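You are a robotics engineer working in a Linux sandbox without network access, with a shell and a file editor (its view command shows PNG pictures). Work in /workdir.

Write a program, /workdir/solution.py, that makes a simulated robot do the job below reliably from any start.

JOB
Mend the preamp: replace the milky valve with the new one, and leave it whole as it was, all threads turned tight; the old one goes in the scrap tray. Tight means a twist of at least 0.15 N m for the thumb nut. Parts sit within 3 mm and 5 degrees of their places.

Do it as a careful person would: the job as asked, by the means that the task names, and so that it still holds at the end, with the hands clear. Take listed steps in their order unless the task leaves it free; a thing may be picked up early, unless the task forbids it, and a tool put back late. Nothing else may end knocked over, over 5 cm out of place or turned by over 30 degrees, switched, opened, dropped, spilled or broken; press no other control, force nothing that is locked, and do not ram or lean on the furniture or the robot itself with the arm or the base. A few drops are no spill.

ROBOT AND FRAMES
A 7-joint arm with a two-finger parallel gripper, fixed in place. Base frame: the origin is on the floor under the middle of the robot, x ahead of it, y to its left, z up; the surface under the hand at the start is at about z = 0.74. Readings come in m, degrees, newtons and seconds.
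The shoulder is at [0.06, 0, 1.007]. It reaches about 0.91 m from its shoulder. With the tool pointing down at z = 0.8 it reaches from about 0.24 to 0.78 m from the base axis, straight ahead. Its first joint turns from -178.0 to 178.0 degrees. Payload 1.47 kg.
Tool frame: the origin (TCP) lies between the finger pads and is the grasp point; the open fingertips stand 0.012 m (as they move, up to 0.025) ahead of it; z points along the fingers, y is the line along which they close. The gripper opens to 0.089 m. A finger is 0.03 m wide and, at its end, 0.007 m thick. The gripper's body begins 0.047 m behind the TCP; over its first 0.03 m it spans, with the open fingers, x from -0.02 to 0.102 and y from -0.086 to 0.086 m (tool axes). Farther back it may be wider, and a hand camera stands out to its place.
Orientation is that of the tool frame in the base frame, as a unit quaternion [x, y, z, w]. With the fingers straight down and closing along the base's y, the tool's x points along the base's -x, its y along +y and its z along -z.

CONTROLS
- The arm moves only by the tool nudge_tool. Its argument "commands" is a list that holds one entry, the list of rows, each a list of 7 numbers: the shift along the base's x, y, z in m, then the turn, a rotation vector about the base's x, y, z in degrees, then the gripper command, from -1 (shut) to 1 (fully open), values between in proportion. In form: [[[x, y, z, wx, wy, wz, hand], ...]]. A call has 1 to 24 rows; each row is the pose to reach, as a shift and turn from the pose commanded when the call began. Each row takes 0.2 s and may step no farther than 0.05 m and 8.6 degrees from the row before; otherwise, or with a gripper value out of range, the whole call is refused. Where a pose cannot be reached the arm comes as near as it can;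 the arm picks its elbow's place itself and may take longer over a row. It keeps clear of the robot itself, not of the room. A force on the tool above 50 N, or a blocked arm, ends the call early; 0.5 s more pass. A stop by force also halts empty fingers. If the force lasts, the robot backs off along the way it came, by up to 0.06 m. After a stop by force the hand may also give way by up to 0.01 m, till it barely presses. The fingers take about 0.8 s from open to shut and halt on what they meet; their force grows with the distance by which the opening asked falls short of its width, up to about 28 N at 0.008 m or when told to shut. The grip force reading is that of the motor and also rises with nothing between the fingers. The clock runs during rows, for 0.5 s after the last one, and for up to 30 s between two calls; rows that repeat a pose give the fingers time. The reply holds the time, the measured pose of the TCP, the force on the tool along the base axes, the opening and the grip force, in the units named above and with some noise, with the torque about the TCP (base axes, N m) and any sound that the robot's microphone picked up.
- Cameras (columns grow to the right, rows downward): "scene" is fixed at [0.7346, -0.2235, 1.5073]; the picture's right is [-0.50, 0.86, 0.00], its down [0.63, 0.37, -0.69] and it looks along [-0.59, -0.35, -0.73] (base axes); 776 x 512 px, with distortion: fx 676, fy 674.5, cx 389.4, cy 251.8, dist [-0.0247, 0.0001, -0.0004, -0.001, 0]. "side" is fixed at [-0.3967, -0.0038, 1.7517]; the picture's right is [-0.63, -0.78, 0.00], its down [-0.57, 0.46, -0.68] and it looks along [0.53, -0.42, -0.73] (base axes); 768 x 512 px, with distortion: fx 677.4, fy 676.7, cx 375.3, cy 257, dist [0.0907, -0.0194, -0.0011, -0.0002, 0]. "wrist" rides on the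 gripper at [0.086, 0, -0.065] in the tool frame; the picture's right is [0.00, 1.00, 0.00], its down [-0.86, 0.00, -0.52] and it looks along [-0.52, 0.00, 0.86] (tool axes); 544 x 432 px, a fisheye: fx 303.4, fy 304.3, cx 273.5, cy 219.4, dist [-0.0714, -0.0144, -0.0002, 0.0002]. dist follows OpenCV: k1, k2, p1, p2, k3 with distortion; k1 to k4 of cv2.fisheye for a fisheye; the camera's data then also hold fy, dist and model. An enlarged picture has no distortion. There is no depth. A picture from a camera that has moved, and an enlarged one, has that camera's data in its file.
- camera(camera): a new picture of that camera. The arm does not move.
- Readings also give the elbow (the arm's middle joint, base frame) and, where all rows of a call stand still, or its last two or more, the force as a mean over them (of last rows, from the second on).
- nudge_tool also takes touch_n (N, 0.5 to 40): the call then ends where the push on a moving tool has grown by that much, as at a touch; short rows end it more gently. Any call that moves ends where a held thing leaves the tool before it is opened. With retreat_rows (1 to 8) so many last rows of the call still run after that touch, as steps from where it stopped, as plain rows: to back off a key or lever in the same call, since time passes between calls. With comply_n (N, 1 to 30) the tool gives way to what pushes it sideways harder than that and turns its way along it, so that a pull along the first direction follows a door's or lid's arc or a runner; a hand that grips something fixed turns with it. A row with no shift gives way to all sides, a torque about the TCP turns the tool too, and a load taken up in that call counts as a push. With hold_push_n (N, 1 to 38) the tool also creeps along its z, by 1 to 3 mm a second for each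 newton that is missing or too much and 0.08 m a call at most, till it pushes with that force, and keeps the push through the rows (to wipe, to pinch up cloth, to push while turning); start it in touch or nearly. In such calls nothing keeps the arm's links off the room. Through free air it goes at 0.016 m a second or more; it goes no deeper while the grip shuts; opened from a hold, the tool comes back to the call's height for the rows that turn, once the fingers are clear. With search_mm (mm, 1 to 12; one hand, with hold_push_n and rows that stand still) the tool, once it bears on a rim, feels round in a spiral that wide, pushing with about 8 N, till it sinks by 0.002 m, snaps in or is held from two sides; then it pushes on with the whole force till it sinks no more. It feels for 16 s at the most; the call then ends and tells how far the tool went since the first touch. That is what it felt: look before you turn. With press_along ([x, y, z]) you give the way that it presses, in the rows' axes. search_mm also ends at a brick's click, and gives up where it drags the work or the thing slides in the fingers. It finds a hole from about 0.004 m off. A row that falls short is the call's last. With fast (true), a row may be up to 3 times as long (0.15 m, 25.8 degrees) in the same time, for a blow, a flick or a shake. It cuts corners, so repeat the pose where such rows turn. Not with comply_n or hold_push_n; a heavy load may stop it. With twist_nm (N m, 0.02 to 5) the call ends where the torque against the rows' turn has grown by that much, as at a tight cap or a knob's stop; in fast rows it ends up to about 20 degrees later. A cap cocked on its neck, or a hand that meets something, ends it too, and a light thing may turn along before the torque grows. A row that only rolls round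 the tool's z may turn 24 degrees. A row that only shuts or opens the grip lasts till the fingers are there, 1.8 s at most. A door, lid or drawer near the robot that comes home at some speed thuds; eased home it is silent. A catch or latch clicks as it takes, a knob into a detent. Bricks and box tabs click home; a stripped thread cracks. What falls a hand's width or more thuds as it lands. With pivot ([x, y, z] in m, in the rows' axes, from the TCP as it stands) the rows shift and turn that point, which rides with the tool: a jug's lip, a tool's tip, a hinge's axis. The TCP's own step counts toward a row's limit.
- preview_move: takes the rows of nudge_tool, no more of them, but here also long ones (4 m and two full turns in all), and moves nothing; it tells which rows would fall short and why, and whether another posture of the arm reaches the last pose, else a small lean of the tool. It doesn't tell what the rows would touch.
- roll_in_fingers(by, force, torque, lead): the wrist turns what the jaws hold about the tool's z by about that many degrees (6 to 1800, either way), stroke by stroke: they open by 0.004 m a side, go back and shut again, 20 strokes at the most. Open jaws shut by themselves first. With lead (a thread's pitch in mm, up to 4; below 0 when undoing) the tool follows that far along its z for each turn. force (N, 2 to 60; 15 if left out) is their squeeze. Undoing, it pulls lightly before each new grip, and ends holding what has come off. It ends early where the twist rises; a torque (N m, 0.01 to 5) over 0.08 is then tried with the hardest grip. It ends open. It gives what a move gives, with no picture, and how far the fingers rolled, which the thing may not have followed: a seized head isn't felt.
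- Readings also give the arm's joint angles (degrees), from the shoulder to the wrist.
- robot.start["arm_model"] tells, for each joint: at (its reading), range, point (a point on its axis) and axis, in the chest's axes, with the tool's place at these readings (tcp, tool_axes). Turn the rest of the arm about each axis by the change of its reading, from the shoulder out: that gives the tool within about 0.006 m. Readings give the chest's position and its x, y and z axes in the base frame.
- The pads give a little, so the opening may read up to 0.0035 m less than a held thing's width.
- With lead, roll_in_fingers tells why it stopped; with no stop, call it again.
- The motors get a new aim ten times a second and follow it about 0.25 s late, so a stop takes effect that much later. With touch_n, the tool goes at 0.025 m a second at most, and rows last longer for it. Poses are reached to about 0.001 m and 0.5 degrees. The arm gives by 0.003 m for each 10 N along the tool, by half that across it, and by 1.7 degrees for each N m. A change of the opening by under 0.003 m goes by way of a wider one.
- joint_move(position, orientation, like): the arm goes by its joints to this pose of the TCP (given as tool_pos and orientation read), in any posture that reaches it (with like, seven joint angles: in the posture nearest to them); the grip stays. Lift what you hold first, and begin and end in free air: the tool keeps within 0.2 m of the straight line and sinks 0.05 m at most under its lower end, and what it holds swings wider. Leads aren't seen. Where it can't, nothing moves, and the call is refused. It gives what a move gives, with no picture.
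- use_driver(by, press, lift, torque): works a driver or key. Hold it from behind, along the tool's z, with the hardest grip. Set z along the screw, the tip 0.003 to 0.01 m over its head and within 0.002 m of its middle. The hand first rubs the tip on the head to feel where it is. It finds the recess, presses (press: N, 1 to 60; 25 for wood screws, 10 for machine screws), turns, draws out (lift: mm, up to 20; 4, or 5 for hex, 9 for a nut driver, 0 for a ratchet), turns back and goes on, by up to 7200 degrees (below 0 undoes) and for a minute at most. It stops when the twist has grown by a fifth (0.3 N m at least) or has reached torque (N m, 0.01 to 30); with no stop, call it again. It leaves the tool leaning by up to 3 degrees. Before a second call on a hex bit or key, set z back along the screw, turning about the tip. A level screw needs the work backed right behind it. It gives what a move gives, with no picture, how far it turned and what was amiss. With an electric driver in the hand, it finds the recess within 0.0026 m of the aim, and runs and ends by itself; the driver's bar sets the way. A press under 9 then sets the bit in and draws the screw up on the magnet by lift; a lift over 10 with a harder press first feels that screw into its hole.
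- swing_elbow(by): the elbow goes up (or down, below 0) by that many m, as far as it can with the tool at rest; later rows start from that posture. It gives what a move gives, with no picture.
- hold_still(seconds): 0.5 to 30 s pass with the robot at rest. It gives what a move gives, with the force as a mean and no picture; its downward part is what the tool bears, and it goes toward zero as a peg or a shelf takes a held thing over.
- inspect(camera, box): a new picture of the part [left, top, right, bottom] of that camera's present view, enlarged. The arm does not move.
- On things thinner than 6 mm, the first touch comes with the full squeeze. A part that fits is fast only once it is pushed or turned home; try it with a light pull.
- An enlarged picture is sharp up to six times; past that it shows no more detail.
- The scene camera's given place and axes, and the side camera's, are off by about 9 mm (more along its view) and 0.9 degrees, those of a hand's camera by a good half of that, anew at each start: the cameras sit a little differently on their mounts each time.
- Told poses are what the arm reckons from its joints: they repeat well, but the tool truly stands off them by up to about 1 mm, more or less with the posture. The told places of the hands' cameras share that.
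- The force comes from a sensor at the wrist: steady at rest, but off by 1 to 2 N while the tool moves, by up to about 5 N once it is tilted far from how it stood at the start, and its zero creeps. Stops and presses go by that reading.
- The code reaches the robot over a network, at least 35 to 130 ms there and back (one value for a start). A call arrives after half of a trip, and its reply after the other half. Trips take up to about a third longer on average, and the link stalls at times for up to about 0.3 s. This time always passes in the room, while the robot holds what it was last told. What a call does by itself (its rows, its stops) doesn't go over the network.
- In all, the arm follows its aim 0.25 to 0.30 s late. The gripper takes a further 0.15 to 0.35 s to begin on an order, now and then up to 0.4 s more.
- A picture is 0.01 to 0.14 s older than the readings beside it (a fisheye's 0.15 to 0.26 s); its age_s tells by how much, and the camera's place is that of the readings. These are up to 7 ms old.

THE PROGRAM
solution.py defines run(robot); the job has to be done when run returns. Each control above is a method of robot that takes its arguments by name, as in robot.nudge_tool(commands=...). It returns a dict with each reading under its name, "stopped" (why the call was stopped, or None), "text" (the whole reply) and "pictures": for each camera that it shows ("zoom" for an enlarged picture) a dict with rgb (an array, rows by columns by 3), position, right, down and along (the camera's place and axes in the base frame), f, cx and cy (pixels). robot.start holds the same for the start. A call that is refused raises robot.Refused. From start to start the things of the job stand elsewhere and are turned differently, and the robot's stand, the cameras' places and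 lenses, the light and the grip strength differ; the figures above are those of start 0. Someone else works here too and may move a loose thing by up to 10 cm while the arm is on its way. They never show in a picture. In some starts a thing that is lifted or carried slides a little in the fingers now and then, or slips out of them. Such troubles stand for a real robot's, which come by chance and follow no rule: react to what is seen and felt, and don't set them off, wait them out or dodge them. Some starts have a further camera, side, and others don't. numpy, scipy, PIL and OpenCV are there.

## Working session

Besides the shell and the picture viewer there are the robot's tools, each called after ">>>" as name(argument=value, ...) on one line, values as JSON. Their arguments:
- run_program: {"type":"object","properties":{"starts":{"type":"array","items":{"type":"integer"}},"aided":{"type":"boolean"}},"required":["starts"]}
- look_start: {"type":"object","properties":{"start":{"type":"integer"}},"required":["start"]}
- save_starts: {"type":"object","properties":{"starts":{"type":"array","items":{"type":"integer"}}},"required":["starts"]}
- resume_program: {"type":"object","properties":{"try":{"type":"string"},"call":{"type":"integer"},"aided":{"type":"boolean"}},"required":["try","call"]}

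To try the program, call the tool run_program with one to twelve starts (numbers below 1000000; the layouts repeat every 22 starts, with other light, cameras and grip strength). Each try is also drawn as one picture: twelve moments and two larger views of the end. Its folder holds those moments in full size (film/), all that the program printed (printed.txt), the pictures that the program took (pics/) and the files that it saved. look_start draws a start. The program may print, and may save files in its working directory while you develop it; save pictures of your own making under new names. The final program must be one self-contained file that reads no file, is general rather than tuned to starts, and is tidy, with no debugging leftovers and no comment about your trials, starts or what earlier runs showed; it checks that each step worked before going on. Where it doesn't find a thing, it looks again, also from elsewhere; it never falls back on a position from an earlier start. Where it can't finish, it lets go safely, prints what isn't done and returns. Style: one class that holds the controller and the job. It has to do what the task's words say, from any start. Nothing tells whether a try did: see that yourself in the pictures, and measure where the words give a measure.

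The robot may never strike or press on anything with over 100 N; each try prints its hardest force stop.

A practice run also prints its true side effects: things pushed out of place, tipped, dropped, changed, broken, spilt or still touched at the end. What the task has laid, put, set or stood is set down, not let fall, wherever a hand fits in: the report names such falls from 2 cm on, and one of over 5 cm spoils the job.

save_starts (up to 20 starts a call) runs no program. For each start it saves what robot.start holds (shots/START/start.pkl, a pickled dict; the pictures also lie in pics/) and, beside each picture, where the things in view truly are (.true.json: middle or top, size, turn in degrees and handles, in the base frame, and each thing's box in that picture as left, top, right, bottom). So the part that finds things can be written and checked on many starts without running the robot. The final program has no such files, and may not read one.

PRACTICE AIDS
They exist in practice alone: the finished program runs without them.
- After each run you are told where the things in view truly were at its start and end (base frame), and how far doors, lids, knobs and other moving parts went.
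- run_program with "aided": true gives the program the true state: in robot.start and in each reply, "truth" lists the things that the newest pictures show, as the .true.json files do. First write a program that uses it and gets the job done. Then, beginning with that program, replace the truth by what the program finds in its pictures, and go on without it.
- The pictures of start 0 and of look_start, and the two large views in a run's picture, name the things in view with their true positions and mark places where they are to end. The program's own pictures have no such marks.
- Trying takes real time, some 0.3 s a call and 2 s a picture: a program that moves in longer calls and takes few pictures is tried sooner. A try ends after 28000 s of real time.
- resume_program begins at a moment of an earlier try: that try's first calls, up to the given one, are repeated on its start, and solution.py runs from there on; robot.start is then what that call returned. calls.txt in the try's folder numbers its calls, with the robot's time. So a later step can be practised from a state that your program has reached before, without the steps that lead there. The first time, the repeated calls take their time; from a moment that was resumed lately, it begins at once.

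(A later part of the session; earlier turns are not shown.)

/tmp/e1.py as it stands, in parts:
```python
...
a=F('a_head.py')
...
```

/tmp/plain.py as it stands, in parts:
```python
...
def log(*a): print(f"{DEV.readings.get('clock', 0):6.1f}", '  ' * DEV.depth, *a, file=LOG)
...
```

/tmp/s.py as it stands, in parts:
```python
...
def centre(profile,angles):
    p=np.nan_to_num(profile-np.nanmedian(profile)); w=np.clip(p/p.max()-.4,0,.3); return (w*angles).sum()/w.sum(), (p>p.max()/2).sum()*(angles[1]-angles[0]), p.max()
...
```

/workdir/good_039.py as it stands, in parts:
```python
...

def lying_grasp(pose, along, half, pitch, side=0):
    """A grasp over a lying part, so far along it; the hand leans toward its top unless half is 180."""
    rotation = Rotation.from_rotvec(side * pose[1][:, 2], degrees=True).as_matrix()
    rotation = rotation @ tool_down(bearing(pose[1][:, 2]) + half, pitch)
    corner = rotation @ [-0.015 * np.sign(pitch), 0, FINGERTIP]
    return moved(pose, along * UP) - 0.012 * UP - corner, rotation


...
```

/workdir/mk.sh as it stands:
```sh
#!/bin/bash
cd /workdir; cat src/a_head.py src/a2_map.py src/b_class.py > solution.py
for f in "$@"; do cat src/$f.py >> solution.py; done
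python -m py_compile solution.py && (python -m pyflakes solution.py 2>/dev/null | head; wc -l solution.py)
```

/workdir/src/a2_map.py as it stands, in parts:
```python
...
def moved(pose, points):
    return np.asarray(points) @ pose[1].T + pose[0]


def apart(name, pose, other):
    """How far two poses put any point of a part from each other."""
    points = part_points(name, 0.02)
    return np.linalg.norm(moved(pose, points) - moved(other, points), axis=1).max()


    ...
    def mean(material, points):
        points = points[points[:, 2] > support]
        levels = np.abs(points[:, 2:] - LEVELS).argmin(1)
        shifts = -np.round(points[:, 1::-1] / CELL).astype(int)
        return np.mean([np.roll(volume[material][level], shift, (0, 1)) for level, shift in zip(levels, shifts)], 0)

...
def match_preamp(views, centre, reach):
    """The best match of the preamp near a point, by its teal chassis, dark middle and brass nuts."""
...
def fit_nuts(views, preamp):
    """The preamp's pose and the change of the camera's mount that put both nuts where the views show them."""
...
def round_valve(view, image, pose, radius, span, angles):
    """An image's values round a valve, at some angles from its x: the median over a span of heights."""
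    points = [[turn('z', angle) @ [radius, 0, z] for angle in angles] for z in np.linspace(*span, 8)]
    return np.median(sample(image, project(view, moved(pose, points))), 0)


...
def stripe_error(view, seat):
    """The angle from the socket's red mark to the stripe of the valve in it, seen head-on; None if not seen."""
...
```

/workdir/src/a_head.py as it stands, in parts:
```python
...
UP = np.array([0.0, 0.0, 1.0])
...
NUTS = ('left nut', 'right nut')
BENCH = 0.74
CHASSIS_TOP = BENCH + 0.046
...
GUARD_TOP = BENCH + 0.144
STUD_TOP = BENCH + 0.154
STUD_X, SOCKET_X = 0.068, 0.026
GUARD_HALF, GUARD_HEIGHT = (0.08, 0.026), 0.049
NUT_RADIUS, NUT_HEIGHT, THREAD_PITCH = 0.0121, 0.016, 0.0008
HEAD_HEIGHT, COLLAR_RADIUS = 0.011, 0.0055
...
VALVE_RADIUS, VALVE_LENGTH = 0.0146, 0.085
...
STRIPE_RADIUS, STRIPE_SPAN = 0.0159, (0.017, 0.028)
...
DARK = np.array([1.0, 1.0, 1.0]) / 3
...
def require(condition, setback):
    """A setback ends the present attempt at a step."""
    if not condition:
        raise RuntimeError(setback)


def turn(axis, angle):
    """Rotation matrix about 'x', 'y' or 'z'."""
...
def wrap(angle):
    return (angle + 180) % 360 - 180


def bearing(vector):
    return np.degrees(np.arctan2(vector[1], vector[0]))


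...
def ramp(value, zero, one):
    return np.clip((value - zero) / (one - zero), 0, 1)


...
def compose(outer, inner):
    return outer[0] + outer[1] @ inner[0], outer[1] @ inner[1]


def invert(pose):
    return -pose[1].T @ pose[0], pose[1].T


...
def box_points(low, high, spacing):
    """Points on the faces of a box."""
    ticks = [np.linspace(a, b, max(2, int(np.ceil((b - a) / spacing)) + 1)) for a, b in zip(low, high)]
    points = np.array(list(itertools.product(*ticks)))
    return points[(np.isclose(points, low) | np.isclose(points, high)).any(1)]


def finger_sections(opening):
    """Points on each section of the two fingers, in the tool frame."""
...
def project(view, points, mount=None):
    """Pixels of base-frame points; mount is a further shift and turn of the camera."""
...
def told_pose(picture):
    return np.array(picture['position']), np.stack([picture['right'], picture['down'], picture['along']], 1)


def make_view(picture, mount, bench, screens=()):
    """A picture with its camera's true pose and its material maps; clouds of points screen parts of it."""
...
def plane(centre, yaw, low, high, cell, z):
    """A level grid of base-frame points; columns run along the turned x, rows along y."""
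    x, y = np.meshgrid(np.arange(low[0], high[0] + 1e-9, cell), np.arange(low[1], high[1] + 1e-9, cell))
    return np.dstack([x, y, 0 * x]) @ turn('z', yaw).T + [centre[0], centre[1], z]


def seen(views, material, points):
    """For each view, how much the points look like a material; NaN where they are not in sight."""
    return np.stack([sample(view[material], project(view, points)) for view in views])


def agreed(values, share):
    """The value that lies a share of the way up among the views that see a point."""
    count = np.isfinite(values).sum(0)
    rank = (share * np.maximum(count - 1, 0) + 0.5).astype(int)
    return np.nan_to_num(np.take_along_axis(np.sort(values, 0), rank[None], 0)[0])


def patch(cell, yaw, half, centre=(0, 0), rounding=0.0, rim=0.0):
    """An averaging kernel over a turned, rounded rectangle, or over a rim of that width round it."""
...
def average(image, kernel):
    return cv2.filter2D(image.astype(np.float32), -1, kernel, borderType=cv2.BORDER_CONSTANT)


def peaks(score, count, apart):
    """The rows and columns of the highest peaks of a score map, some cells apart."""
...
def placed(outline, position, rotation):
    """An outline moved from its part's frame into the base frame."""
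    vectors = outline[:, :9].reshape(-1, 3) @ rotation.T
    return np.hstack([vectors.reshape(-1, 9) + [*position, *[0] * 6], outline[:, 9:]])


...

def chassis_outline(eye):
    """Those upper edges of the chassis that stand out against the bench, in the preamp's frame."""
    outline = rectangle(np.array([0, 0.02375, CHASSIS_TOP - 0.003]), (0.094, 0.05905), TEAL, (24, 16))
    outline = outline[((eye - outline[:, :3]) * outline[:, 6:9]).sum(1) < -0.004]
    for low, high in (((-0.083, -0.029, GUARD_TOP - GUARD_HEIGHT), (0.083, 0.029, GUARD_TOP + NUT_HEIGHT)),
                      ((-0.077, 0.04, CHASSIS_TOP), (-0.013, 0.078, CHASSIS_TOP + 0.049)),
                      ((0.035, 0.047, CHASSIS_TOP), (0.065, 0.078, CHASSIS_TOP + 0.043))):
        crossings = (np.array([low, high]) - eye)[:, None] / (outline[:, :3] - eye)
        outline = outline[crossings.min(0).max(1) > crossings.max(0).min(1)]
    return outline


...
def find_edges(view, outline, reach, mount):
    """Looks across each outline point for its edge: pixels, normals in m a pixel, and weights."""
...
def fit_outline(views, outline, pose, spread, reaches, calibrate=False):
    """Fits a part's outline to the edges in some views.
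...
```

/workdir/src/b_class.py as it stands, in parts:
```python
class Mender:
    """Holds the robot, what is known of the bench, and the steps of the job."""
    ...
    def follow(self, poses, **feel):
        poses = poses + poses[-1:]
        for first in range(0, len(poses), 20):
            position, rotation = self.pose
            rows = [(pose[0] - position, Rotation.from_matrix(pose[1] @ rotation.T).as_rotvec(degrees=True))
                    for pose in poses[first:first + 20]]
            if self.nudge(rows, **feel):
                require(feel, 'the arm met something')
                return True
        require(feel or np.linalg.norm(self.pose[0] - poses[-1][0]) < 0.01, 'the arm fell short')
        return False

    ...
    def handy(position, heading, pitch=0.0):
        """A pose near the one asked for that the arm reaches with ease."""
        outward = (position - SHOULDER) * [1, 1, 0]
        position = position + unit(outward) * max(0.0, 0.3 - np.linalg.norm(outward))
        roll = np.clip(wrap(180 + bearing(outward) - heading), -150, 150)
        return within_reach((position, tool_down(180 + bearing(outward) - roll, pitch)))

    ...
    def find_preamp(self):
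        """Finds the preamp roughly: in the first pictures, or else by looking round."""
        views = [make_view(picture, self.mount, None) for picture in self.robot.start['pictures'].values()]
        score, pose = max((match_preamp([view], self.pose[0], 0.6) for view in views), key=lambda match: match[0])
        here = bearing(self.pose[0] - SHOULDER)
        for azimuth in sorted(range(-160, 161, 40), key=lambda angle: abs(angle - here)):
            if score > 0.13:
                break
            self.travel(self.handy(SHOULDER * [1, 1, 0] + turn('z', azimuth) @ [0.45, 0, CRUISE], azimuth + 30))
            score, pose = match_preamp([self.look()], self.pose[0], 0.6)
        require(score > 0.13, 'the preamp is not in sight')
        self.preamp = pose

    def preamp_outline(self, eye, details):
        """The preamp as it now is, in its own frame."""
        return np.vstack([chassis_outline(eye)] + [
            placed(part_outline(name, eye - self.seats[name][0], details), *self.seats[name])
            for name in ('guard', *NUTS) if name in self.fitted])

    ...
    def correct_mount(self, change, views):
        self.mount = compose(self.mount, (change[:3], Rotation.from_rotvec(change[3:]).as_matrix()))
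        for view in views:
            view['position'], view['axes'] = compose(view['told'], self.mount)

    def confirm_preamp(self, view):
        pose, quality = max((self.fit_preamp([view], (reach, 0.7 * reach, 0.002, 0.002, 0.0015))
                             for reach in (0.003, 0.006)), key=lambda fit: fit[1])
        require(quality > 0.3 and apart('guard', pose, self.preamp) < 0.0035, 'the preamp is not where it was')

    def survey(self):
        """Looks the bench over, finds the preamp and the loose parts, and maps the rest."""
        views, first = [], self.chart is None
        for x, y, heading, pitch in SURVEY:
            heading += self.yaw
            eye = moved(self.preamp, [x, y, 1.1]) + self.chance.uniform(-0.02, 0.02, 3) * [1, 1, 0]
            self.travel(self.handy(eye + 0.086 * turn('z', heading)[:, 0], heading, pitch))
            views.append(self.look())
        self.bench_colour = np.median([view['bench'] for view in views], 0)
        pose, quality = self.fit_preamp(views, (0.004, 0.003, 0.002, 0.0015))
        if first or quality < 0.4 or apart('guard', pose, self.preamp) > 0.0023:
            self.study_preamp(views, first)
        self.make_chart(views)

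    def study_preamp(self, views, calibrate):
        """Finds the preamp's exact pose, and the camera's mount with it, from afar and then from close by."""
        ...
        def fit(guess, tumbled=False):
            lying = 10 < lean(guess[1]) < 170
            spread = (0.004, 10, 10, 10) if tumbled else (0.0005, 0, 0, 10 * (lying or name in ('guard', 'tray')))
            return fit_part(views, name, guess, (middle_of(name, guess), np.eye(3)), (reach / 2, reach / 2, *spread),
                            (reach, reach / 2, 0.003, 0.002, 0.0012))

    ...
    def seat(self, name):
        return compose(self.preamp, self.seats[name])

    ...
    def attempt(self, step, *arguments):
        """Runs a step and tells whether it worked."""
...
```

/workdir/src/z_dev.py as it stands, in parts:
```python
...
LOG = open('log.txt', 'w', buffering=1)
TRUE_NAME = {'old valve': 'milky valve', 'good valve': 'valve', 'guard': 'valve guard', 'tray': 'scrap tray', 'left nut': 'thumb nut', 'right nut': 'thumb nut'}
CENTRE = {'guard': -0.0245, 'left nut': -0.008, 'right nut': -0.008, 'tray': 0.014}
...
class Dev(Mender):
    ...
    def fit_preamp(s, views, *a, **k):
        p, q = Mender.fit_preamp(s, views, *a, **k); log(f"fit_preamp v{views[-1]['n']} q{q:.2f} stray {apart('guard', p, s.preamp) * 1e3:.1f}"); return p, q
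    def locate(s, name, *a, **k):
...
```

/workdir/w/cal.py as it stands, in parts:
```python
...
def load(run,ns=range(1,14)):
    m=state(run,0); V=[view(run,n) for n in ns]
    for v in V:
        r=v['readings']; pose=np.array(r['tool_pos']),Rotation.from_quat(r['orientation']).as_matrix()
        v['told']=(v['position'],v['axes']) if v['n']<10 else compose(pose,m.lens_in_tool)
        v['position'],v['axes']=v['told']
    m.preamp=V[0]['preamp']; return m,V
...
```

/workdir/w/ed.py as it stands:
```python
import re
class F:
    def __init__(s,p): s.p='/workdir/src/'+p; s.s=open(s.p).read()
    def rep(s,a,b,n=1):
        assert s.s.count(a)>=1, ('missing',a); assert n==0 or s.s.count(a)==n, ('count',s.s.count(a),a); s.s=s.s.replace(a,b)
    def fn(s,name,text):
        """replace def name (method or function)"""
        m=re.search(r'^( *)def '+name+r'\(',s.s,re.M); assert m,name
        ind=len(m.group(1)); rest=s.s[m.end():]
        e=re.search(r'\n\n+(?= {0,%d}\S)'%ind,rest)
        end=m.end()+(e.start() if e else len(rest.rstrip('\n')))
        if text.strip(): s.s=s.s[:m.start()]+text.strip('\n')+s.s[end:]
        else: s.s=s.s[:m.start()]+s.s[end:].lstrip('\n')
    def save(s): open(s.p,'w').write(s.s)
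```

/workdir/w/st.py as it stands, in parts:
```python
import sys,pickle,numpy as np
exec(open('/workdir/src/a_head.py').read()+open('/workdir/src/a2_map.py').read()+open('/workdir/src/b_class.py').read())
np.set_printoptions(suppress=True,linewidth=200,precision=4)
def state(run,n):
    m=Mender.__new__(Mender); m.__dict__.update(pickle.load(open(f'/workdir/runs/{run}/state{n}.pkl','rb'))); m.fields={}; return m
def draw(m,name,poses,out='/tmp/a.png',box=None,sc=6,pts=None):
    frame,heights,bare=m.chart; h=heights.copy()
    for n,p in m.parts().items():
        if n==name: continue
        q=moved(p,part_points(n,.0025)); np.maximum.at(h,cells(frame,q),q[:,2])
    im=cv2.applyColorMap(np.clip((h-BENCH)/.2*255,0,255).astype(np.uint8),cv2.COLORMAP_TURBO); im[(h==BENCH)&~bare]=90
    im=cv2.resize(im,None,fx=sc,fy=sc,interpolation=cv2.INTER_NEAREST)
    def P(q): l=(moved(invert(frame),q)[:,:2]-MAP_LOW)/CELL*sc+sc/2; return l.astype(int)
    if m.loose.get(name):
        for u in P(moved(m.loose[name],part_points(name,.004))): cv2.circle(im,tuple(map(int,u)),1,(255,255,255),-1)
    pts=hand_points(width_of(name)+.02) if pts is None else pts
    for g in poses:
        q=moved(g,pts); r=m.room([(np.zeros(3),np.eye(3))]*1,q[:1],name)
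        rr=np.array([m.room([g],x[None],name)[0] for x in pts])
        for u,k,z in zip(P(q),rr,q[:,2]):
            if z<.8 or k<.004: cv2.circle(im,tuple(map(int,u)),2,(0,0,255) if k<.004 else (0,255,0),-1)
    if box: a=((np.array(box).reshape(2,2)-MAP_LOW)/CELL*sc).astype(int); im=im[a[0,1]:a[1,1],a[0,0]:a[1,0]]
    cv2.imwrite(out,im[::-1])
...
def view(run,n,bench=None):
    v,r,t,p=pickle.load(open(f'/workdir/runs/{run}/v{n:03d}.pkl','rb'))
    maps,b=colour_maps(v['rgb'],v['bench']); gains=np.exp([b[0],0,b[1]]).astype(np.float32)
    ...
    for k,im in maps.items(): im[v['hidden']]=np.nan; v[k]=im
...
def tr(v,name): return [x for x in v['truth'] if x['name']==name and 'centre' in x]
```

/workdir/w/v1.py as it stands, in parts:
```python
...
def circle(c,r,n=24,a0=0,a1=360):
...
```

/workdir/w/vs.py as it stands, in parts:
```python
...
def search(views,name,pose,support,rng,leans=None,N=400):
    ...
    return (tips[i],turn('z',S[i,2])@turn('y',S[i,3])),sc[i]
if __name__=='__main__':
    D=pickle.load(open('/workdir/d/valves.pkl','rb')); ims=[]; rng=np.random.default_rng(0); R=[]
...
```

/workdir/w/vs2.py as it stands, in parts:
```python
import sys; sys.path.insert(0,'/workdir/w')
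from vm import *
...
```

```bash
cd /workdir && cat > w/rp.py <<'E'
import sys,json; sys.path.insert(0,'/workdir/w')
from st import *
import glob
def pic(run,n):
    f=glob.glob(f'/workdir/runs/{run}/pics/{n:03d}_[wz]*.png')[0]; p=json.load(open(f[:-4]+'.json')); p['rgb']=cv2.imread(f)[...,::-1].copy()
    if 'dist' in p: p['dist']=np.array(p['dist'])
    return p
def screens(p):
    lens=(np.array([0.086,0,-0.065]),np.array([[0,1,0],[-.857,0,-.515],[-.515,0,.857]]).T)
    tool=compose(told_pose(p),invert(lens)); palm=box_points((-0.02,-0.04,-0.048),(0.045,0.04,-0.046),0.02)
    return [moved(tool,b) for b in (palm,*finger_sections(.089))]
class R(Mender):
    def __init__(s,run,guess):
        class Rb: pass
        rb=Rb(); p=pic(run,0); rb.start=dict(opening=.089,pictures={'wrist':p},tool_pos=[.3,0,1.1],orientation=[0,1,0,0]); Mender.__init__(s,rb); s.run_=run; s.preamp=guess; s.queue=[]
    def travel(s,g): pass
    def look(s,*a,**k):
        n=s.queue.pop(0); p=pic(s.run_,n); v=make_view(p,s.mount,s.bench_colour,screens(p)); v['n']=n; s.last=getattr(s,'last',[])+[v]; return v
    def fit_preamp(s,views,*a,**k):
        p,q=Mender.fit_preamp(s,views,*a,**k); print('  fit',[v['n'] for v in views][-1],len(views),f'q{q:.2f}',np.round(p[0][:2]*1e3,1),round(bearing(p[1][:,0]),2)); return p,q
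    def make_chart(s,views): s.chart=1
def show(m,views,pose,out='/tmp/a.png',cols=5,px=260):
    ims=[]
    for v in views:
        c=moved(pose,[0,.02,CHASSIS_TOP]); p=project(v,c); r=v['f']*.13/np.linalg.norm(c-v['position']); s=px/(2*r)
        M=np.array([[s,0,px/2-s*p[0]],[0,s,px/2-s*p[1]]]); im=cv2.warpAffine(np.ascontiguousarray(v['rgb'][...,::-1]),M,(px,px))
        o=placed(m.preamp_outline(moved(invert(pose),v['position']),True),*pose)
        for u in project(v,o[:,:3])@M[:,:2].T+M[:,2]: cv2.circle(im,(int(u[0]),int(u[1])),1,(0,255,0),-1)
        cv2.putText(im,str(v['n']),(2,12),0,.4,(0,255,255)); ims.append(im)
    while len(ims)%cols: ims.append(0*ims[0])
    cv2.imwrite(out,np.vstack([np.hstack(ims[i:i+cols]) for i in range(0,len(ims),cols)]))
if __name__=='__main__':
    m=R('040_start222',(np.array([.566,-.291,0]),turn('z',-135)))
    m.queue=[7,9,12,14,17,19,22,28,30,34,37,39,41]; m.survey(); print(m.mount[0])
    for n in (48,120,184):
        m.queue=[n]; print(m.attempt(m.confirm_preamp,m.look()))
        m.fitted-={dict([(48,'left nut'),(120,'right nut'),(184,'guard')])[n]}
    for n in (206,209): m.queue=[n]; print(m.attempt(m.confirm_preamp,m.look()))
    m.last=[]; m.queue=[217,219,221,224,226,228,230,232,234,241,243,245,248]; print(m.attempt(m.survey)); show(m,m.last,m.preamp)
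E
python w/rp.py
```

```text
  fit 30 9 q0.24 [ 565.1 -289.8] -135.09
  fit 30 9 q0.69 [ 565.3 -290.9] -135.03
  fit 41 17 q0.67 [ 565.6 -290.8] -135.06
[-0.0038 -0.0042 -0.0039]
  fit 48 1 q0.84 [ 566.4 -289.8] -134.83
  fit 48 1 q0.85 [ 566.4 -289.8] -134.83
True
  fit 120 1 q0.66 [ 565.9 -290.9] -135.2
  fit 120 1 q0.67 [ 565.9 -290.9] -135.21
True
  fit 184 1 q0.94 [ 565.3 -292. ] -135.27
  fit 184 1 q0.94 [ 565.3 -292. ] -135.28
True
  fit 206 1 q0.84 [ 566.7 -289.7] -135.02
  fit 206 1 q0.84 [ 566.7 -289.6] -135.06
True
  fit 209 1 q0.89 [ 564.5 -289. ] -134.23
  fit 209 1 q0.89 [ 564.8 -289.2] -134.42
True
  fit 234 9 q0.58 [ 565.8 -289. ] -135.7
  fit 234 9 q0.13 [ 610.9 -288.7] 57.0Traceback (most recent call last):
  File "<string>", line 1819, in attempt
  File "<string>", line 1142, in survey
  File "<string>", line 1154, in study_preamp
  File "<string>", line 75, in require
RuntimeError: the preamp cannot be made out

During handling of the above exception, another exception occurred:

Traceback (most recent call last):
  File "/workdir/w/rp.py", line 39, in <module>
    m.last=[]; m.queue=[217,219,221,224,226,228,230,232,234,241,243,245,248]; print(m.attempt(m.survey)); show(m,m.last,m.preamp)
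                                                                                    ~~~~~~~~~^^^^^^^^^^
  File "<string>", line 1820, in attempt
AttributeError: 'Rb' object has no attribute 'Refused'
```

View /tmp/a.png

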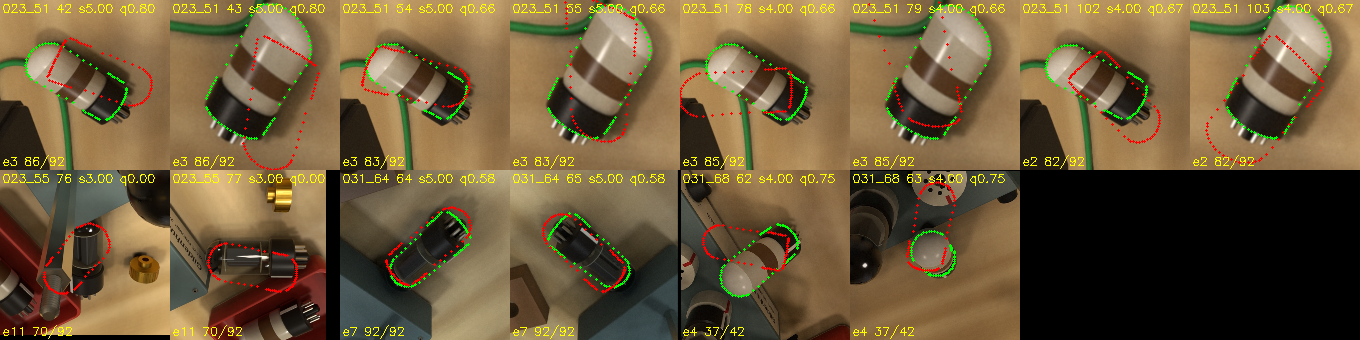

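```bash
cd /workdir && sed -i 's/class Rb: pass/class Rb: Refused=KeyError/' w/rp.py && cat > w/rp2.py <<'E'
import sys; sys.path.insert(0,'/workdir/w')
from rp import *
m=R('040_start222',(np.array([.566,-.291,0]),turn('z',-135)))
m.queue=[7,9,12,14,17,19,22,28,30,34,37,39,41]; m.survey(); m.fitted-={'guard',*NUTS}; P=m.preamp
def L(ns): m.queue=list(ns); return [m.look() for n in ns]
for ns in ([7,9,12,14,17,19,22,28,30],[34,37,39,41],[217,219,221,224,226,228,230,232,234],[241,243,245,248,254,258,265,267,269],[276,278,280,282,284,286,288,290,292],[299,301,303,306,311,313,316,318,320],[325,327,329,331],[195],[206],[209],[334],[338]):
    m.preamp=P; m.fit_preamp(L(ns),(0.006,0.004,0.003,0.002,0.0015))
show(m,L([184,195,206,209,241,243,245,248,334,338]),P)
E
python w/rp2.py
```

```text
  fit 30 9 q0.24 [ 565.1 -289.8] -135.09
  fit 30 9 q0.69 [ 565.3 -290.9] -135.03
  fit 41 17 q0.67 [ 565.6 -290.8] -135.06
  fit 30 9 q0.61 [ 564.3 -289.8] -134.27
  fit 41 4 q0.88 [ 565.3 -289.8] -135.06
  fit 234 9 q0.59 [ 565.7 -288.9] -135.6
  fit 269 9 q0.66 [ 565.3 -289.8] -134.83
  fit 292 9 q0.50 [ 567.4 -290.4] -136.42
  fit 320 9 q0.54 [ 563.9 -290.1] -134.4
  fit 331 4 q0.92 [ 564.8 -289.9] -135.05
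  fit 195 1 q0.00 [ 565.6 -290.8] -135.06
  fit 206 1 q0.89 [ 566.7 -289.7] -134.95
  fit 209 1 q0.89 [ 564.7 -289.3] -134.36
  fit 334 1 q0.89 [ 565.8 -290.6] -135.01
  fit 338 1 q1.00 [ 564.9 -291.6] -134.92
```

View /tmp/a.png

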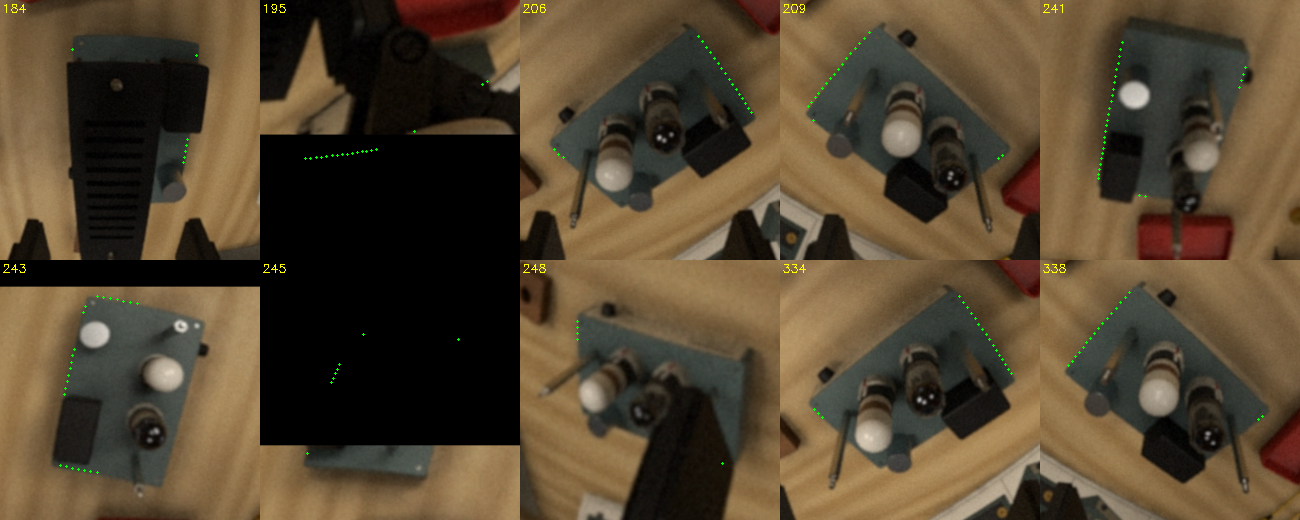

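```bash
cd /workdir && cat > w/cf.py <<'E'
import sys,glob,re; sys.path.insert(0,'/workdir/w')
from st import *
out={'single':[],'survey':[]}
for d in sorted(glob.glob('/workdir/runs/03[46]_start*')+glob.glob('/workdir/runs/041_start*')+glob.glob('/workdir/runs/029_start*')):
    run=d.split('/')[-1]; m=None; done=set(); L=open(d+'/log.txt').read().split('\n'); step=''
    for l in L:
        k=re.search(r'== (\w+).* call (\d+)',l)
        if k: step=k.group(1); call=int(k.group(2)); m=None
        k=re.search(r'fit_preamp v(\d+) ',l)
        if k and int(k.group(1)) not in done and call>5:
            n=int(k.group(1)); done.add(n); m=m or state(run,call)
            if 'guard' in m.fitted: continue
            if step=='recover':
                if n-4 in done: continue
                vs=[view(run,i) for i in range(n-8,n+1)]; m.preamp=vs[-1]['preamp']; p,q=m.fit_preamp(vs,(0.004,0.003,0.002,0.0015)); out['survey'].append((apart('guard',p,m.preamp)*1e3,q,run,n))
            else:
                v=view(run,n); m.preamp=v['preamp']; p,q=max((m.fit_preamp([v],(r,.7*r,.002,.002,.0015)) for r in (.003,.006)),key=lambda f:f[1]); out['single'].append((apart('guard',p,m.preamp)*1e3,q,run,n))
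for k,o in out.items():
    a=np.array([x[:2] for x in o]); print(k,len(o),'apart pct',np.round(np.percentile(a[:,0],[50,90,97,100]),1),'q',np.round(np.percentile(a[:,1],[0,3,10,50]),2),[(round(x[0],1),round(x[1],2),*x[2:]) for x in sorted(o,reverse=True)[:3]])
E
python w/cf.py; cat > /tmp/e.py <<'E'
import sys; sys.path.insert(0,'/workdir/w')
from ed import F
f=F('a_head.py')
f.rep("def chassis_outline(eye):","def chassis_outline(eye, shut):")
f.rep('''    for low, high in (((-0.083, -0.029, GUARD_TOP - GUARD_HEIGHT), (0.083, 0.029, GUARD_TOP + NUT_HEIGHT)),
                      ((-0.077''','''    guard = (-0.083, -0.029, GUARD_TOP - GUARD_HEIGHT), (0.083, 0.029, GUARD_TOP + NUT_HEIGHT)
    valves = (-0.042, -0.016, CHASSIS_TOP), (0.042, 0.016, CHASSIS_TOP + VALVE_LENGTH - 0.004)
    for low, high in (guard if shut else valves,
                      ((-0.077''')
f.save()
f=F('b_class.py')
f.rep("[chassis_outline(eye)]","[chassis_outline(eye, 'guard' in self.fitted)]")
f.save()
E
python /tmp/e.py; python w/cf.py; python w/rp2.py
```

```text
single 140 apart pct [0.7 1.7 2.4 3.1] q [0.7  0.8  0.89 1.  ] [(np.float64(3.1), np.float64(1.0), '034_start100', 49), (np.float64(2.8), np.float64(0.9), '036_start115', 38), (np.float64(2.4), np.float64(1.0), '036_start123', 38)]
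survey 11 apart pct [0.8 1.3 1.3 1.3] q [0.63 0.64 0.66 0.76] [(np.float64(1.3), np.float64(0.82), '034_start106', 53), (np.float64(1.3), np.float64(0.76), '034_start100', 48), (np.float64(0.9), np.float64(0.87), '034_start111', 43)]
single 140 apart pct [1.  2.2 3.  4. ] q [0.66 0.7  0.79 0.96] [(np.float64(4.0), np.float64(0.98), '034_start102', 23), (np.float64(3.4), np.float64(0.81), '036_start119', 38), (np.float64(3.3), np.float64(1.0), '034_start102', 38)]
survey 11 apart pct [0.7 1.2 1.5 1.6] q [0.47 0.51 0.63 0.73] [(np.float64(1.6), np.float64(0.7), '034_start100', 48), (np.float64(1.2), np.float64(0.73), '034_start106', 53), (np.float64(0.9), np.float64(0.71), '036_start117', 44)]
  fit 30 9 q0.24 [ 565.1 -289.8] -135.09
  fit 30 9 q0.69 [ 565.3 -290.9] -135.03
  fit 41 17 q0.67 [ 565.6 -290.8] -135.06
  fit 30 9 q0.49 [ 564.6 -290. ] -134.72
  fit 41 4 q0.48 [ 564.9 -289.6] -135.35
  fit 234 9 q0.58 [ 565.8 -289.1] -135.61
  fit 269 9 q0.67 [ 565.4 -290. ] -134.97
  fit 292 9 q0.53 [ 565.7 -290.3] -135.09
  fit 320 9 q0.57 [ 564.6 -290.3] -134.96
  fit 331 4 q0.83 [ 565.  -290.1] -135.09
  fit 195 1 q0.00 [ 565.6 -290.8] -135.06
  fit 206 1 q0.88 [ 564.8 -288.1] -135.32
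  fit 209 1 q0.93 [ 564.8 -289.2] -134.42
  fit 334 1 q0.87 [ 564.9 -289.6] -135.21
  fit 338 1 q0.99 [ 564.3 -290.9] -134.94
```

View /tmp/a.png

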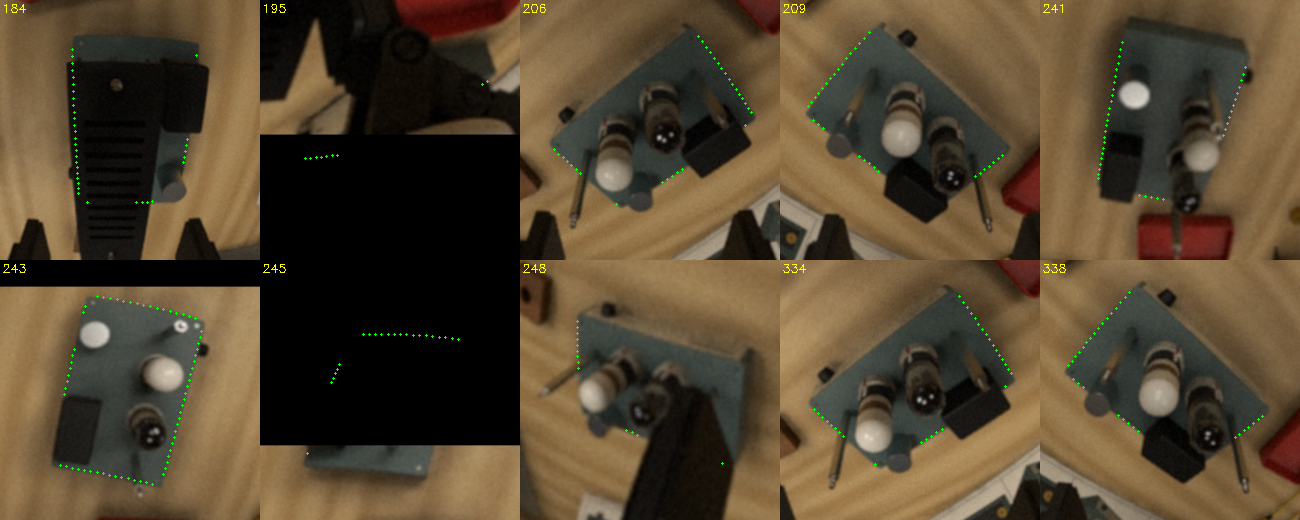

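```bash
cd /workdir && cat > w/cf2.py <<'E'
import sys,glob,re; sys.path.insert(0,'/workdir/w')
from st import *
import collections; G=collections.defaultdict(list)
for d in sorted(glob.glob('/workdir/runs/03[46]_start*')+glob.glob('/workdir/runs/041_start*')+glob.glob('/workdir/runs/029_start*')):
    run=d.split('/')[-1]; m=None; done=set(); L=open(d+'/log.txt').read().split('\n'); step=''
    for l in L:
        k=re.search(r'== (\w+).* call (\d+)',l)
        if k: step=k.group(1); call=int(k.group(2)); m=None
        k=re.search(r'fit_preamp v(\d+) ',l)
        if k and int(k.group(1)) not in done and call>5:
            n=int(k.group(1)); done.add(n); m=m or state(run,call)
            if 'guard' in m.fitted: continue
            for i in (range(n-8,n+1) if step=='recover' else [n]):
                v=view(run,i); P=v['preamp']; eye=moved(invert(P),v['position']); o=chassis_outline(eye,False)
                if not len(o): continue
                O=placed(o,*P); px,nm,w=find_edges(v,O,.004,None); r=((px-project(v,O[:,:3]))*nm).sum(1)
                for side,key in (((1,0),'right'),((-1,0),'left'),((0,1),'back'),((0,-1),'front')):
                    s=(o[:,6:8]@side>.5)&(np.nan_to_num(w)>.5)
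                    if s.sum()>3: G[step[:10],key].append((np.median(r[s])*1e3,np.median(np.degrees(np.arctan2(-((eye-o[s,:3])*o[s,6:9]).sum(1),eye[2]-CHASSIS_TOP)))))
for k,g in sorted(G.items()): g=np.array(g); print(k,len(g),'mean %.2f sd %.2f angle %.0f'%(g[:,0].mean(),g[:,0].std(),g[:,1].mean()))
E
python w/cf2.py
```

```text
('find_milky', 'back') 33 mean -0.57 sd 0.42 angle 33
('find_milky', 'left') 33 mean 0.62 sd 0.53 angle 33
('find_milky', 'right') 32 mean 0.26 sd 0.43 angle 3
('fit_new_va', 'back') 37 mean -0.44 sd 0.36 angle 36
('fit_new_va', 'left') 36 mean 0.61 sd 0.34 angle 29
('fit_new_va', 'right') 31 mean 0.31 sd 0.38 angle 22
('recover', 'back') 53 mean -0.69 sd 0.71 angle 23
('recover', 'front') 33 mean 0.05 sd 0.62 angle 19
('recover', 'left') 56 mean 0.19 sd 0.76 angle 27
('recover', 'right') 44 mean 0.14 sd 0.83 angle 27
('refit_guar', 'back') 4 mean -0.11 sd 0.70 angle 18
('refit_guar', 'front') 4 mean -0.33 sd 0.50 angle 7
('refit_guar', 'left') 37 mean 0.62 sd 0.80 angle 17
('refit_guar', 'right') 33 mean 0.13 sd 0.56 angle 25
('scrap_old_', 'back') 33 mean -0.03 sd 0.39 angle 21
('scrap_old_', 'front') 33 mean 0.11 sd 0.36 angle 10
('scrap_old_', 'left') 1 mean 0.50 sd 0.00 angle 42
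('scrap_old_', 'right') 14 mean -0.02 sd 0.41 angle 2
```

```bash
cd /workdir && cat > /tmp/e.py <<'E'
import sys; sys.path.insert(0,'/workdir/w')
from ed import F
f=F('a2_map.py')
f.fn('match_preamp','''def match_preamp(views, centre, reach, shut=True):
    """The best match of the preamp near a point: by its teal chassis, and its guard and nuts or its transformer."""
    cell = 0.006

    def layer(material, z):
        return agreed(seen(views, material, plane(centre, 0, [-reach] * 2, [reach] * 2, cell, z)), 0.5)

    height, half, middle = (GUARD_TOP, (0.05, 0.022), (0, 0)) if shut else (BENCH + 0.085, (0.025, 0.012), TRANSFORMER)
    teal, dark, brass = layer('teal', CHASSIS_TOP), layer('dark', height), layer('brass', GUARD_TOP + NUT_HEIGHT)
    best = 0.0, None
    for yaw in range(0, 360, 6):
        nuts = [average(brass, patch(cell, yaw, (0.016, 0.016), (side * STUD_X, 0), 0.016)) for side in (-1, 1)]
        chassis = average(teal, patch(cell, yaw, (0.095, 0.06), (0, 0.024)))
        score = (shut * np.minimum(*nuts) + 0.02) * (chassis + 0.02)
        score *= average(dark, patch(cell, yaw, half, middle)) + 0.02
        row, column = peaks(score, 1, 1)[0]
        if score[row, column] > best[0]:
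            position = np.array([*(centre[:2] + cell * np.array([column, row]) - reach), 0])
            best = score[row, column], (position, turn('z', yaw))
    return best
''')
f.save()
f=F('a_head.py')
f.rep("STUD_X, SOCKET_X = 0.068, 0.026\n","STUD_X, SOCKET_X = 0.068, 0.026\nTRANSFORMER = (-0.045, 0.059)\n")
f.save()
f=F('b_class.py')
f.fn('fit_preamp','''    def fit_preamp(self, views, pose, reaches, calibrate=False):
        """The preamp's pose in some views, from a guess, and the fit's quality; may correct the camera's mount too."""
        for details, stage in ((False, reaches[:-3]), (True, reaches[-3:])):
            pose, quality, change = fit_outline(views, lambda eye: self.preamp_outline(eye, details), pose,
                                                (0.01, 0.01, 0, 0, 0, 3), stage, calibrate)
            if calibrate:
                self.correct_mount(change, views)
        return pose, quality
''')
f.fn('confirm_preamp','''    def confirm_preamp(self, view):
        """Checks in one view that the preamp has not moved; with the guard off, fewer edges tell."""
        pose, quality = max((self.fit_preamp([view], self.preamp, (reach, 0.7 * reach, 0.002, 0.002, 0.0015))
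                             for reach in (0.003, 0.006)), key=lambda fit: fit[1])
        limit = 0.0035 if 'guard' in self.fitted else 0.005
        require(quality > 0.3 and apart('guard', pose, self.preamp) < limit, 'the preamp is not where it was')
''')
f.rep("self.fit_preamp(views, (0.004, 0.003, 0.002, 0.0015))","self.fit_preamp(views, self.preamp, (0.004, 0.003, 0.002, 0.0015))")
f.fn('study_preamp','''    def study_preamp(self, views, first):
        """Finds the preamp's exact pose from afar and then from close by; at first, the camera's mount with it."""
        match = match_preamp(views, self.preamp[0], 0.3, 'guard' in self.fitted)[1]
        reaches = 0.016, 0.01, 0.006, 0.004, 0.003, 0.002, 0.0015
        if first:
            self.preamp, change = fit_nuts(views, match)
            self.correct_mount(change, views)
            pose, quality = self.fit_preamp(views, self.preamp, reaches[2:], True)
        else:
            pose, quality = max((self.fit_preamp(views, guess, reaches[skip:])
                                 for guess in (self.preamp, match) for skip in (0, 2)), key=lambda fit: fit[1])
        require(quality > 0.35, 'the preamp cannot be made out')
        close = []
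        for x, heading in ((STUD_X, 180), (STUD_X, 270), (-STUD_X, 270), (-STUD_X, 0)):
            self.travel(self.handy(moved(pose, [x, 0, STUD_TOP + 0.07]), bearing(pose[1][:, 0]) + heading))
            close.append(self.look())
        pose, quality = self.fit_preamp(views + 2 * close, pose, (0.003, 0.002, 0.0015, 0.001), first)
        require(quality > 0.4, 'the preamp cannot be made out')
        if first or apart('guard', pose, self.preamp) > 0.0015:
            self.preamp, self.felt = pose, dict.fromkeys(NUTS, 0 * UP)
''')
f.save()
f=F('z_dev.py')
f.save()
E
python /tmp/e.py; sed -i 's/m.fit_preamp(vs,/m.fit_preamp(vs,m.preamp,/; s/m.fit_preamp(\[v\],/m.fit_preamp([v],m.preamp,/' w/cf.py; cat > w/cf3.py <<'E'
import sys,glob,re; sys.path.insert(0,'/workdir/w')
from st import *
rng=np.random.default_rng(1)
for d in sorted(glob.glob('/workdir/runs/03[146]_start*')+glob.glob('/workdir/runs/029_start*')+glob.glob('/workdir/runs/022_start*')):
    run=d.split('/')[-1]; L=open(d+'/log.txt').read().split('\n'); step=''; cnt=0
    for l in L:
        k=re.search(r'== (\w+).* call (\d+)',l)
        if k: step=k.group(1); call=int(k.group(2))
        k=re.search(r'fit_preamp v(\d+) ',l)
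        if k and step=='recover' and call>5 and cnt<1:
            step=''; n=int(k.group(1)); m=state(run,call); cnt+=1
            try: vs=[view(run,i) for i in range(n-8,n+1)]
            except Exception: continue
            P=vs[-1]['preamp']; g=compose(P,(rng.uniform(-.07,.07,3)*[1,1,0],turn('z',rng.uniform(-20,20))))
            mt=match_preamp(vs,g[0],.3,'guard' in m.fitted)[1]; R=(0.016, 0.01, 0.006, 0.004, 0.003, 0.002, 0.0015)
            p,q=max((m.fit_preamp(vs,x,R[s:]) for x in (g,mt) for s in (0,2)),key=lambda f:f[1])
            print(run[:3]+run[9:],''.join(x[0] for x in sorted(m.fitted) if x in ('guard',*NUTS)) or '-',f"{apart('guard',mt,P)*1e3:.0f}>{apart('guard',p,P)*1e3:.1f} q{q:.2f}",end=' | ')
E
python w/cf3.py; ./mk.sh
```

```text
02214 gl 6>1.3 q0.62 | 02215 - 3>0.6 q0.79 | 02216 gl 1>1.2 q0.72 | 02231 - 7>0.7 q0.76 | 02232 - 7>1.3 q0.63 | 02243 - 7>0.4 q0.72 | 02956 gr 5>6.5 q0.73 | 02957 gr 9>10.8 q0.51 | 02960 gl 3>1.0 q0.71 | 03157 g 3>0.4 q0.72 | 03164 - 2>0.1 q0.84 | 03165 g 8>0.6 q0.67 | 03166 gr 4>0.3 q0.79 | 03167 - 5>0.4 q0.82 | 03168 g 5>0.5 q0.75 | 03169 - 7>0.6 q0.78 | 03170 g 1>0.5 q0.74 | 034100 - 1>1.6 q0.72 | 034101 g 2>1.1 q0.70 | 034106 - 5>1.2 q0.74 | 034111 - 9>0.8 q0.82 | 036112 g 8>1.1 q0.66 | 036114 gl 2>0.7 q0.71 | 036117 - 7>0.9 q0.52 | 036119 - 7>0.8 q0.75 | 036120 - 7>0.5 q0.90 | 1847 solution.py
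```

```bash
cd /workdir && cat > w/rp3.py <<'E'
import sys; sys.path.insert(0,'/workdir/w')
from rp import *
m=R('040_start217',(np.array([.496,-.361,0]),turn('z',-135)))
m.queue=[8,11,13,16,18,20,23,25,27,31,34,36,39]; m.survey(); seat=m.seat('old valve'); ims=[]
for n in (283,311,337,388,415,441,491,517):
    v=make_view(pic(m.run_,n),m.mount,m.bench_colour); e=stripe_error(v,seat); print(n,e)
    c=moved(seat,[0,0,.018]); p=project(v,c); r=v['f']*.026/np.linalg.norm(c-v['position']); px=320; s=px/(2*r)
    M=np.array([[s,0,px/2-s*p[0]],[0,s,px/2-s*p[1]]]); im=cv2.warpAffine(np.ascontiguousarray(v['rgb'][...,::-1]),M,(px,px)); im=cv2.convertScaleAbs(im,alpha=1.6)
    for u in project(v,moved(seat,[[.0159,0,.030],[.0183,0,0.001]]))@M[:,:2].T+M[:,2]: cv2.circle(im,(int(u[0]),int(u[1])),2,(0,255,0),-1)
    cv2.putText(im,f'{n} {e:.1f}',(2,14),0,.5,(0,255,255)); ims.append(im)
cv2.imwrite('/tmp/a.png',np.vstack([np.hstack(ims[:4]),np.hstack(ims[4:])]))
E
python w/rp3.py
```

```text
  fit 27 9 q0.30 [ 496.8 -360.7] -135.07
  fit 27 9 q0.70 [ 495.9 -361.2] -134.91
  fit 39 17 q0.72 [ 495.6 -361.4] -134.9
283 9.503728785741528
311 4.640775976850291
337 -7.645627160472141
388 4.2298043706074955
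415 -5.996729097675243
441 3.2929142318842755
491 -5.627332924877008
517 -0.19990417897904433
```

View /tmp/a.png

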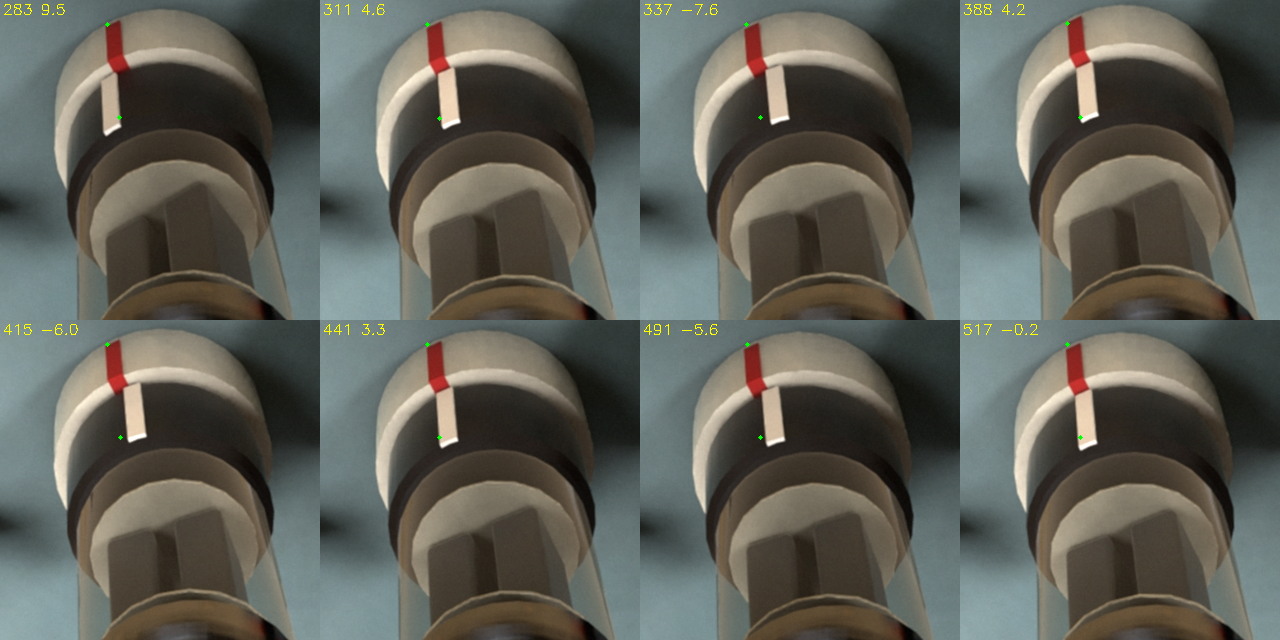

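```bash
cd /workdir && cat > w/se.py <<'E'
import sys,glob,re; sys.path.insert(0,'/workdir/w')
from st import *
E=[]
for d in sorted(glob.glob('/workdir/runs/0[234]*_start*/log.txt')):
    run=d.split('/')[-2]
    for k in re.finditer(r'stripe_error v(\d+) ',open(d).read()):
        try: v=view(run,int(k.group(1)))
        except Exception: continue
        t=tr(v,'new valve'); g=tr(v,'valve')
        if not t or not g or t[0]['tilt']>3 or t[0]['centre'][2]<.82: continue
        seat=compose(v['preamp'],(np.array([SOCKET_X,0,CHASSIS_TOP]),turn('z',-90))); e=stripe_error(v,seat)
        E.append((np.nan if e is None else e,wrap(t[0]['yaw']-g[0]['yaw']),bearing(moved(invert(seat),v['position'])),run))
a=np.array([e[:3] for e in E]); r=a[:,0]-a[:,1]
print(len(E),'none',np.isnan(r).sum(),'mean %.2f sd %.2f'%(np.nanmean(r),np.nanstd(r)),'true |err| pct',np.percentile(np.abs(a[:,1]),[50,80,90,97]),'view',np.round(np.percentile(a[:,2],[0,10,50,90,100])))
print([(round(E[i][0],1),E[i][1],round(E[i][2]),E[i][3]) for i in np.argsort(-np.abs(np.nan_to_num(r,nan=99)))[:6]])
E
python w/se.py; cat > /tmp/e.py <<'E'
import sys; sys.path.insert(0,'/workdir/w')
from ed import F
f=F('a2_map.py')
f.fn('stripe_error','''def stripe_error(view, seat):
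    """The angle from the socket's red mark to the stripe of the valve in it, seen from the front; None if not seen."""
    angles, offsets = np.arange(-50, 50.1, 0.5), []
    for weights, radius, span in ((DARK, STRIPE_RADIUS, STRIPE_SPAN), ((1, -1, 0), 0.0183, (0.003, 0.011))):
        profile = np.nan_to_num(round_valve(view, view['balanced'] @ np.float32(weights), seat, radius, span, angles))
        ridge = ndimage.white_tophat(profile, 45, mode='nearest')
        if ridge.max() < 8:
            return None
        near = np.abs(angles - angles[ndimage.uniform_filter1d(ridge, 21).argmax()]) < 12
        offsets.append(radius * np.average(angles[near], weights=ramp(ridge[near] / ridge[near].max(), 0.4, 0.7)))
    return (offsets[0] - offsets[1]) / STRIPE_RADIUS
''')
f.save()
E
python /tmp/e.py; python w/se.py; sed -i 's/p,q=Mender.fit_preamp(s,views,\*a,\*\*k); print.*return p,q/return Mender.fit_preamp(s,views,*a,**k)/' w/rp.py; python w/rp3.py | tr '\n' ' '
```

```text
74 none 0 mean 0.38 sd 0.53 true |err| pct [1.   1.   2.   6.81] view [-21. -19. -12.  17.  21.]
[(np.float64(1.2), 0.0, -18, '034_start107'), (np.float64(1.1), 0.0, -20, '036_start121'), (np.float64(1.1), 0.0, -12, '034_start108'), (np.float64(1.1), 0.0, -9, '036_start123'), (np.float64(1.1), 0.0, -12, '023_start45'), (np.float64(1.1), 0.0, -13, '023_start44')]
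74 none 0 mean 0.39 sd 0.53 true |err| pct [1.   1.   2.   6.81] view [-21. -19. -12.  17.  21.]
[(np.float64(1.2), 0.0, -18, '034_start107'), (np.float64(1.1), 0.0, -20, '036_start121'), (np.float64(1.1), 0.0, -9, '036_start123'), (np.float64(1.1), 0.0, -12, '034_start108'), (np.float64(1.1), 0.0, -13, '023_start44'), (np.float64(1.1), 0.0, -12, '023_start45')]
283 8.679281103636294 311 -1.3853022305814366 337 -7.648959898673485 388 -0.23213157056222763 415 -6.037876040941592 441 -0.6111581880409662 491 -5.642957915729355 517 -0.3141906913471454 
```

```bash
cd /workdir && cat > w/rp4.py <<'E'
import sys,os; sys.path.insert(0,'/workdir/w')
from rp import *
src=open('/workdir/good_039.py').read(); exec(src[src.index('def stripe_error'):src.index('def lying_grasp')].replace('def stripe_error','def old_error'))
for run,g in (('039_start207',(.538,.39,-45)),('040_start212',(.496,-.432,-135)),('040_start216',(.496,-.432,-135))):
    fs=sorted(os.listdir(f'/workdir/runs/{run}/pics')); W=[int(f[:3]) for f in fs if f.endswith('wrist.png')][1:]; Z=[int(f[:3]) for f in fs if f.endswith('zoom.png')]
    m=R(run,(np.array([*g[:2],0]),turn('z',g[2]))); m.queue=W[:13]; m.survey(); seat=m.seat('old valve')
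    for n in Z[-3:-2]:
        v=make_view(pic(run,n),m.mount,m.bench_colour); print(run,n,'old %.1f new %.1f'%(old_error(v,seat),stripe_error(v,seat)),round(bearing(moved(invert(seat),v['position']))))
E
python w/rp4.py
```

```text
039_start207 290 old 2.7 new 2.7 15
040_start212 292 old 2.4 new 2.4 18
040_start216 313 old 1.9 new 1.9 19
```

```bash
cd /workdir && ./mk.sh z_dev
```

```text
1964 solution.py
```

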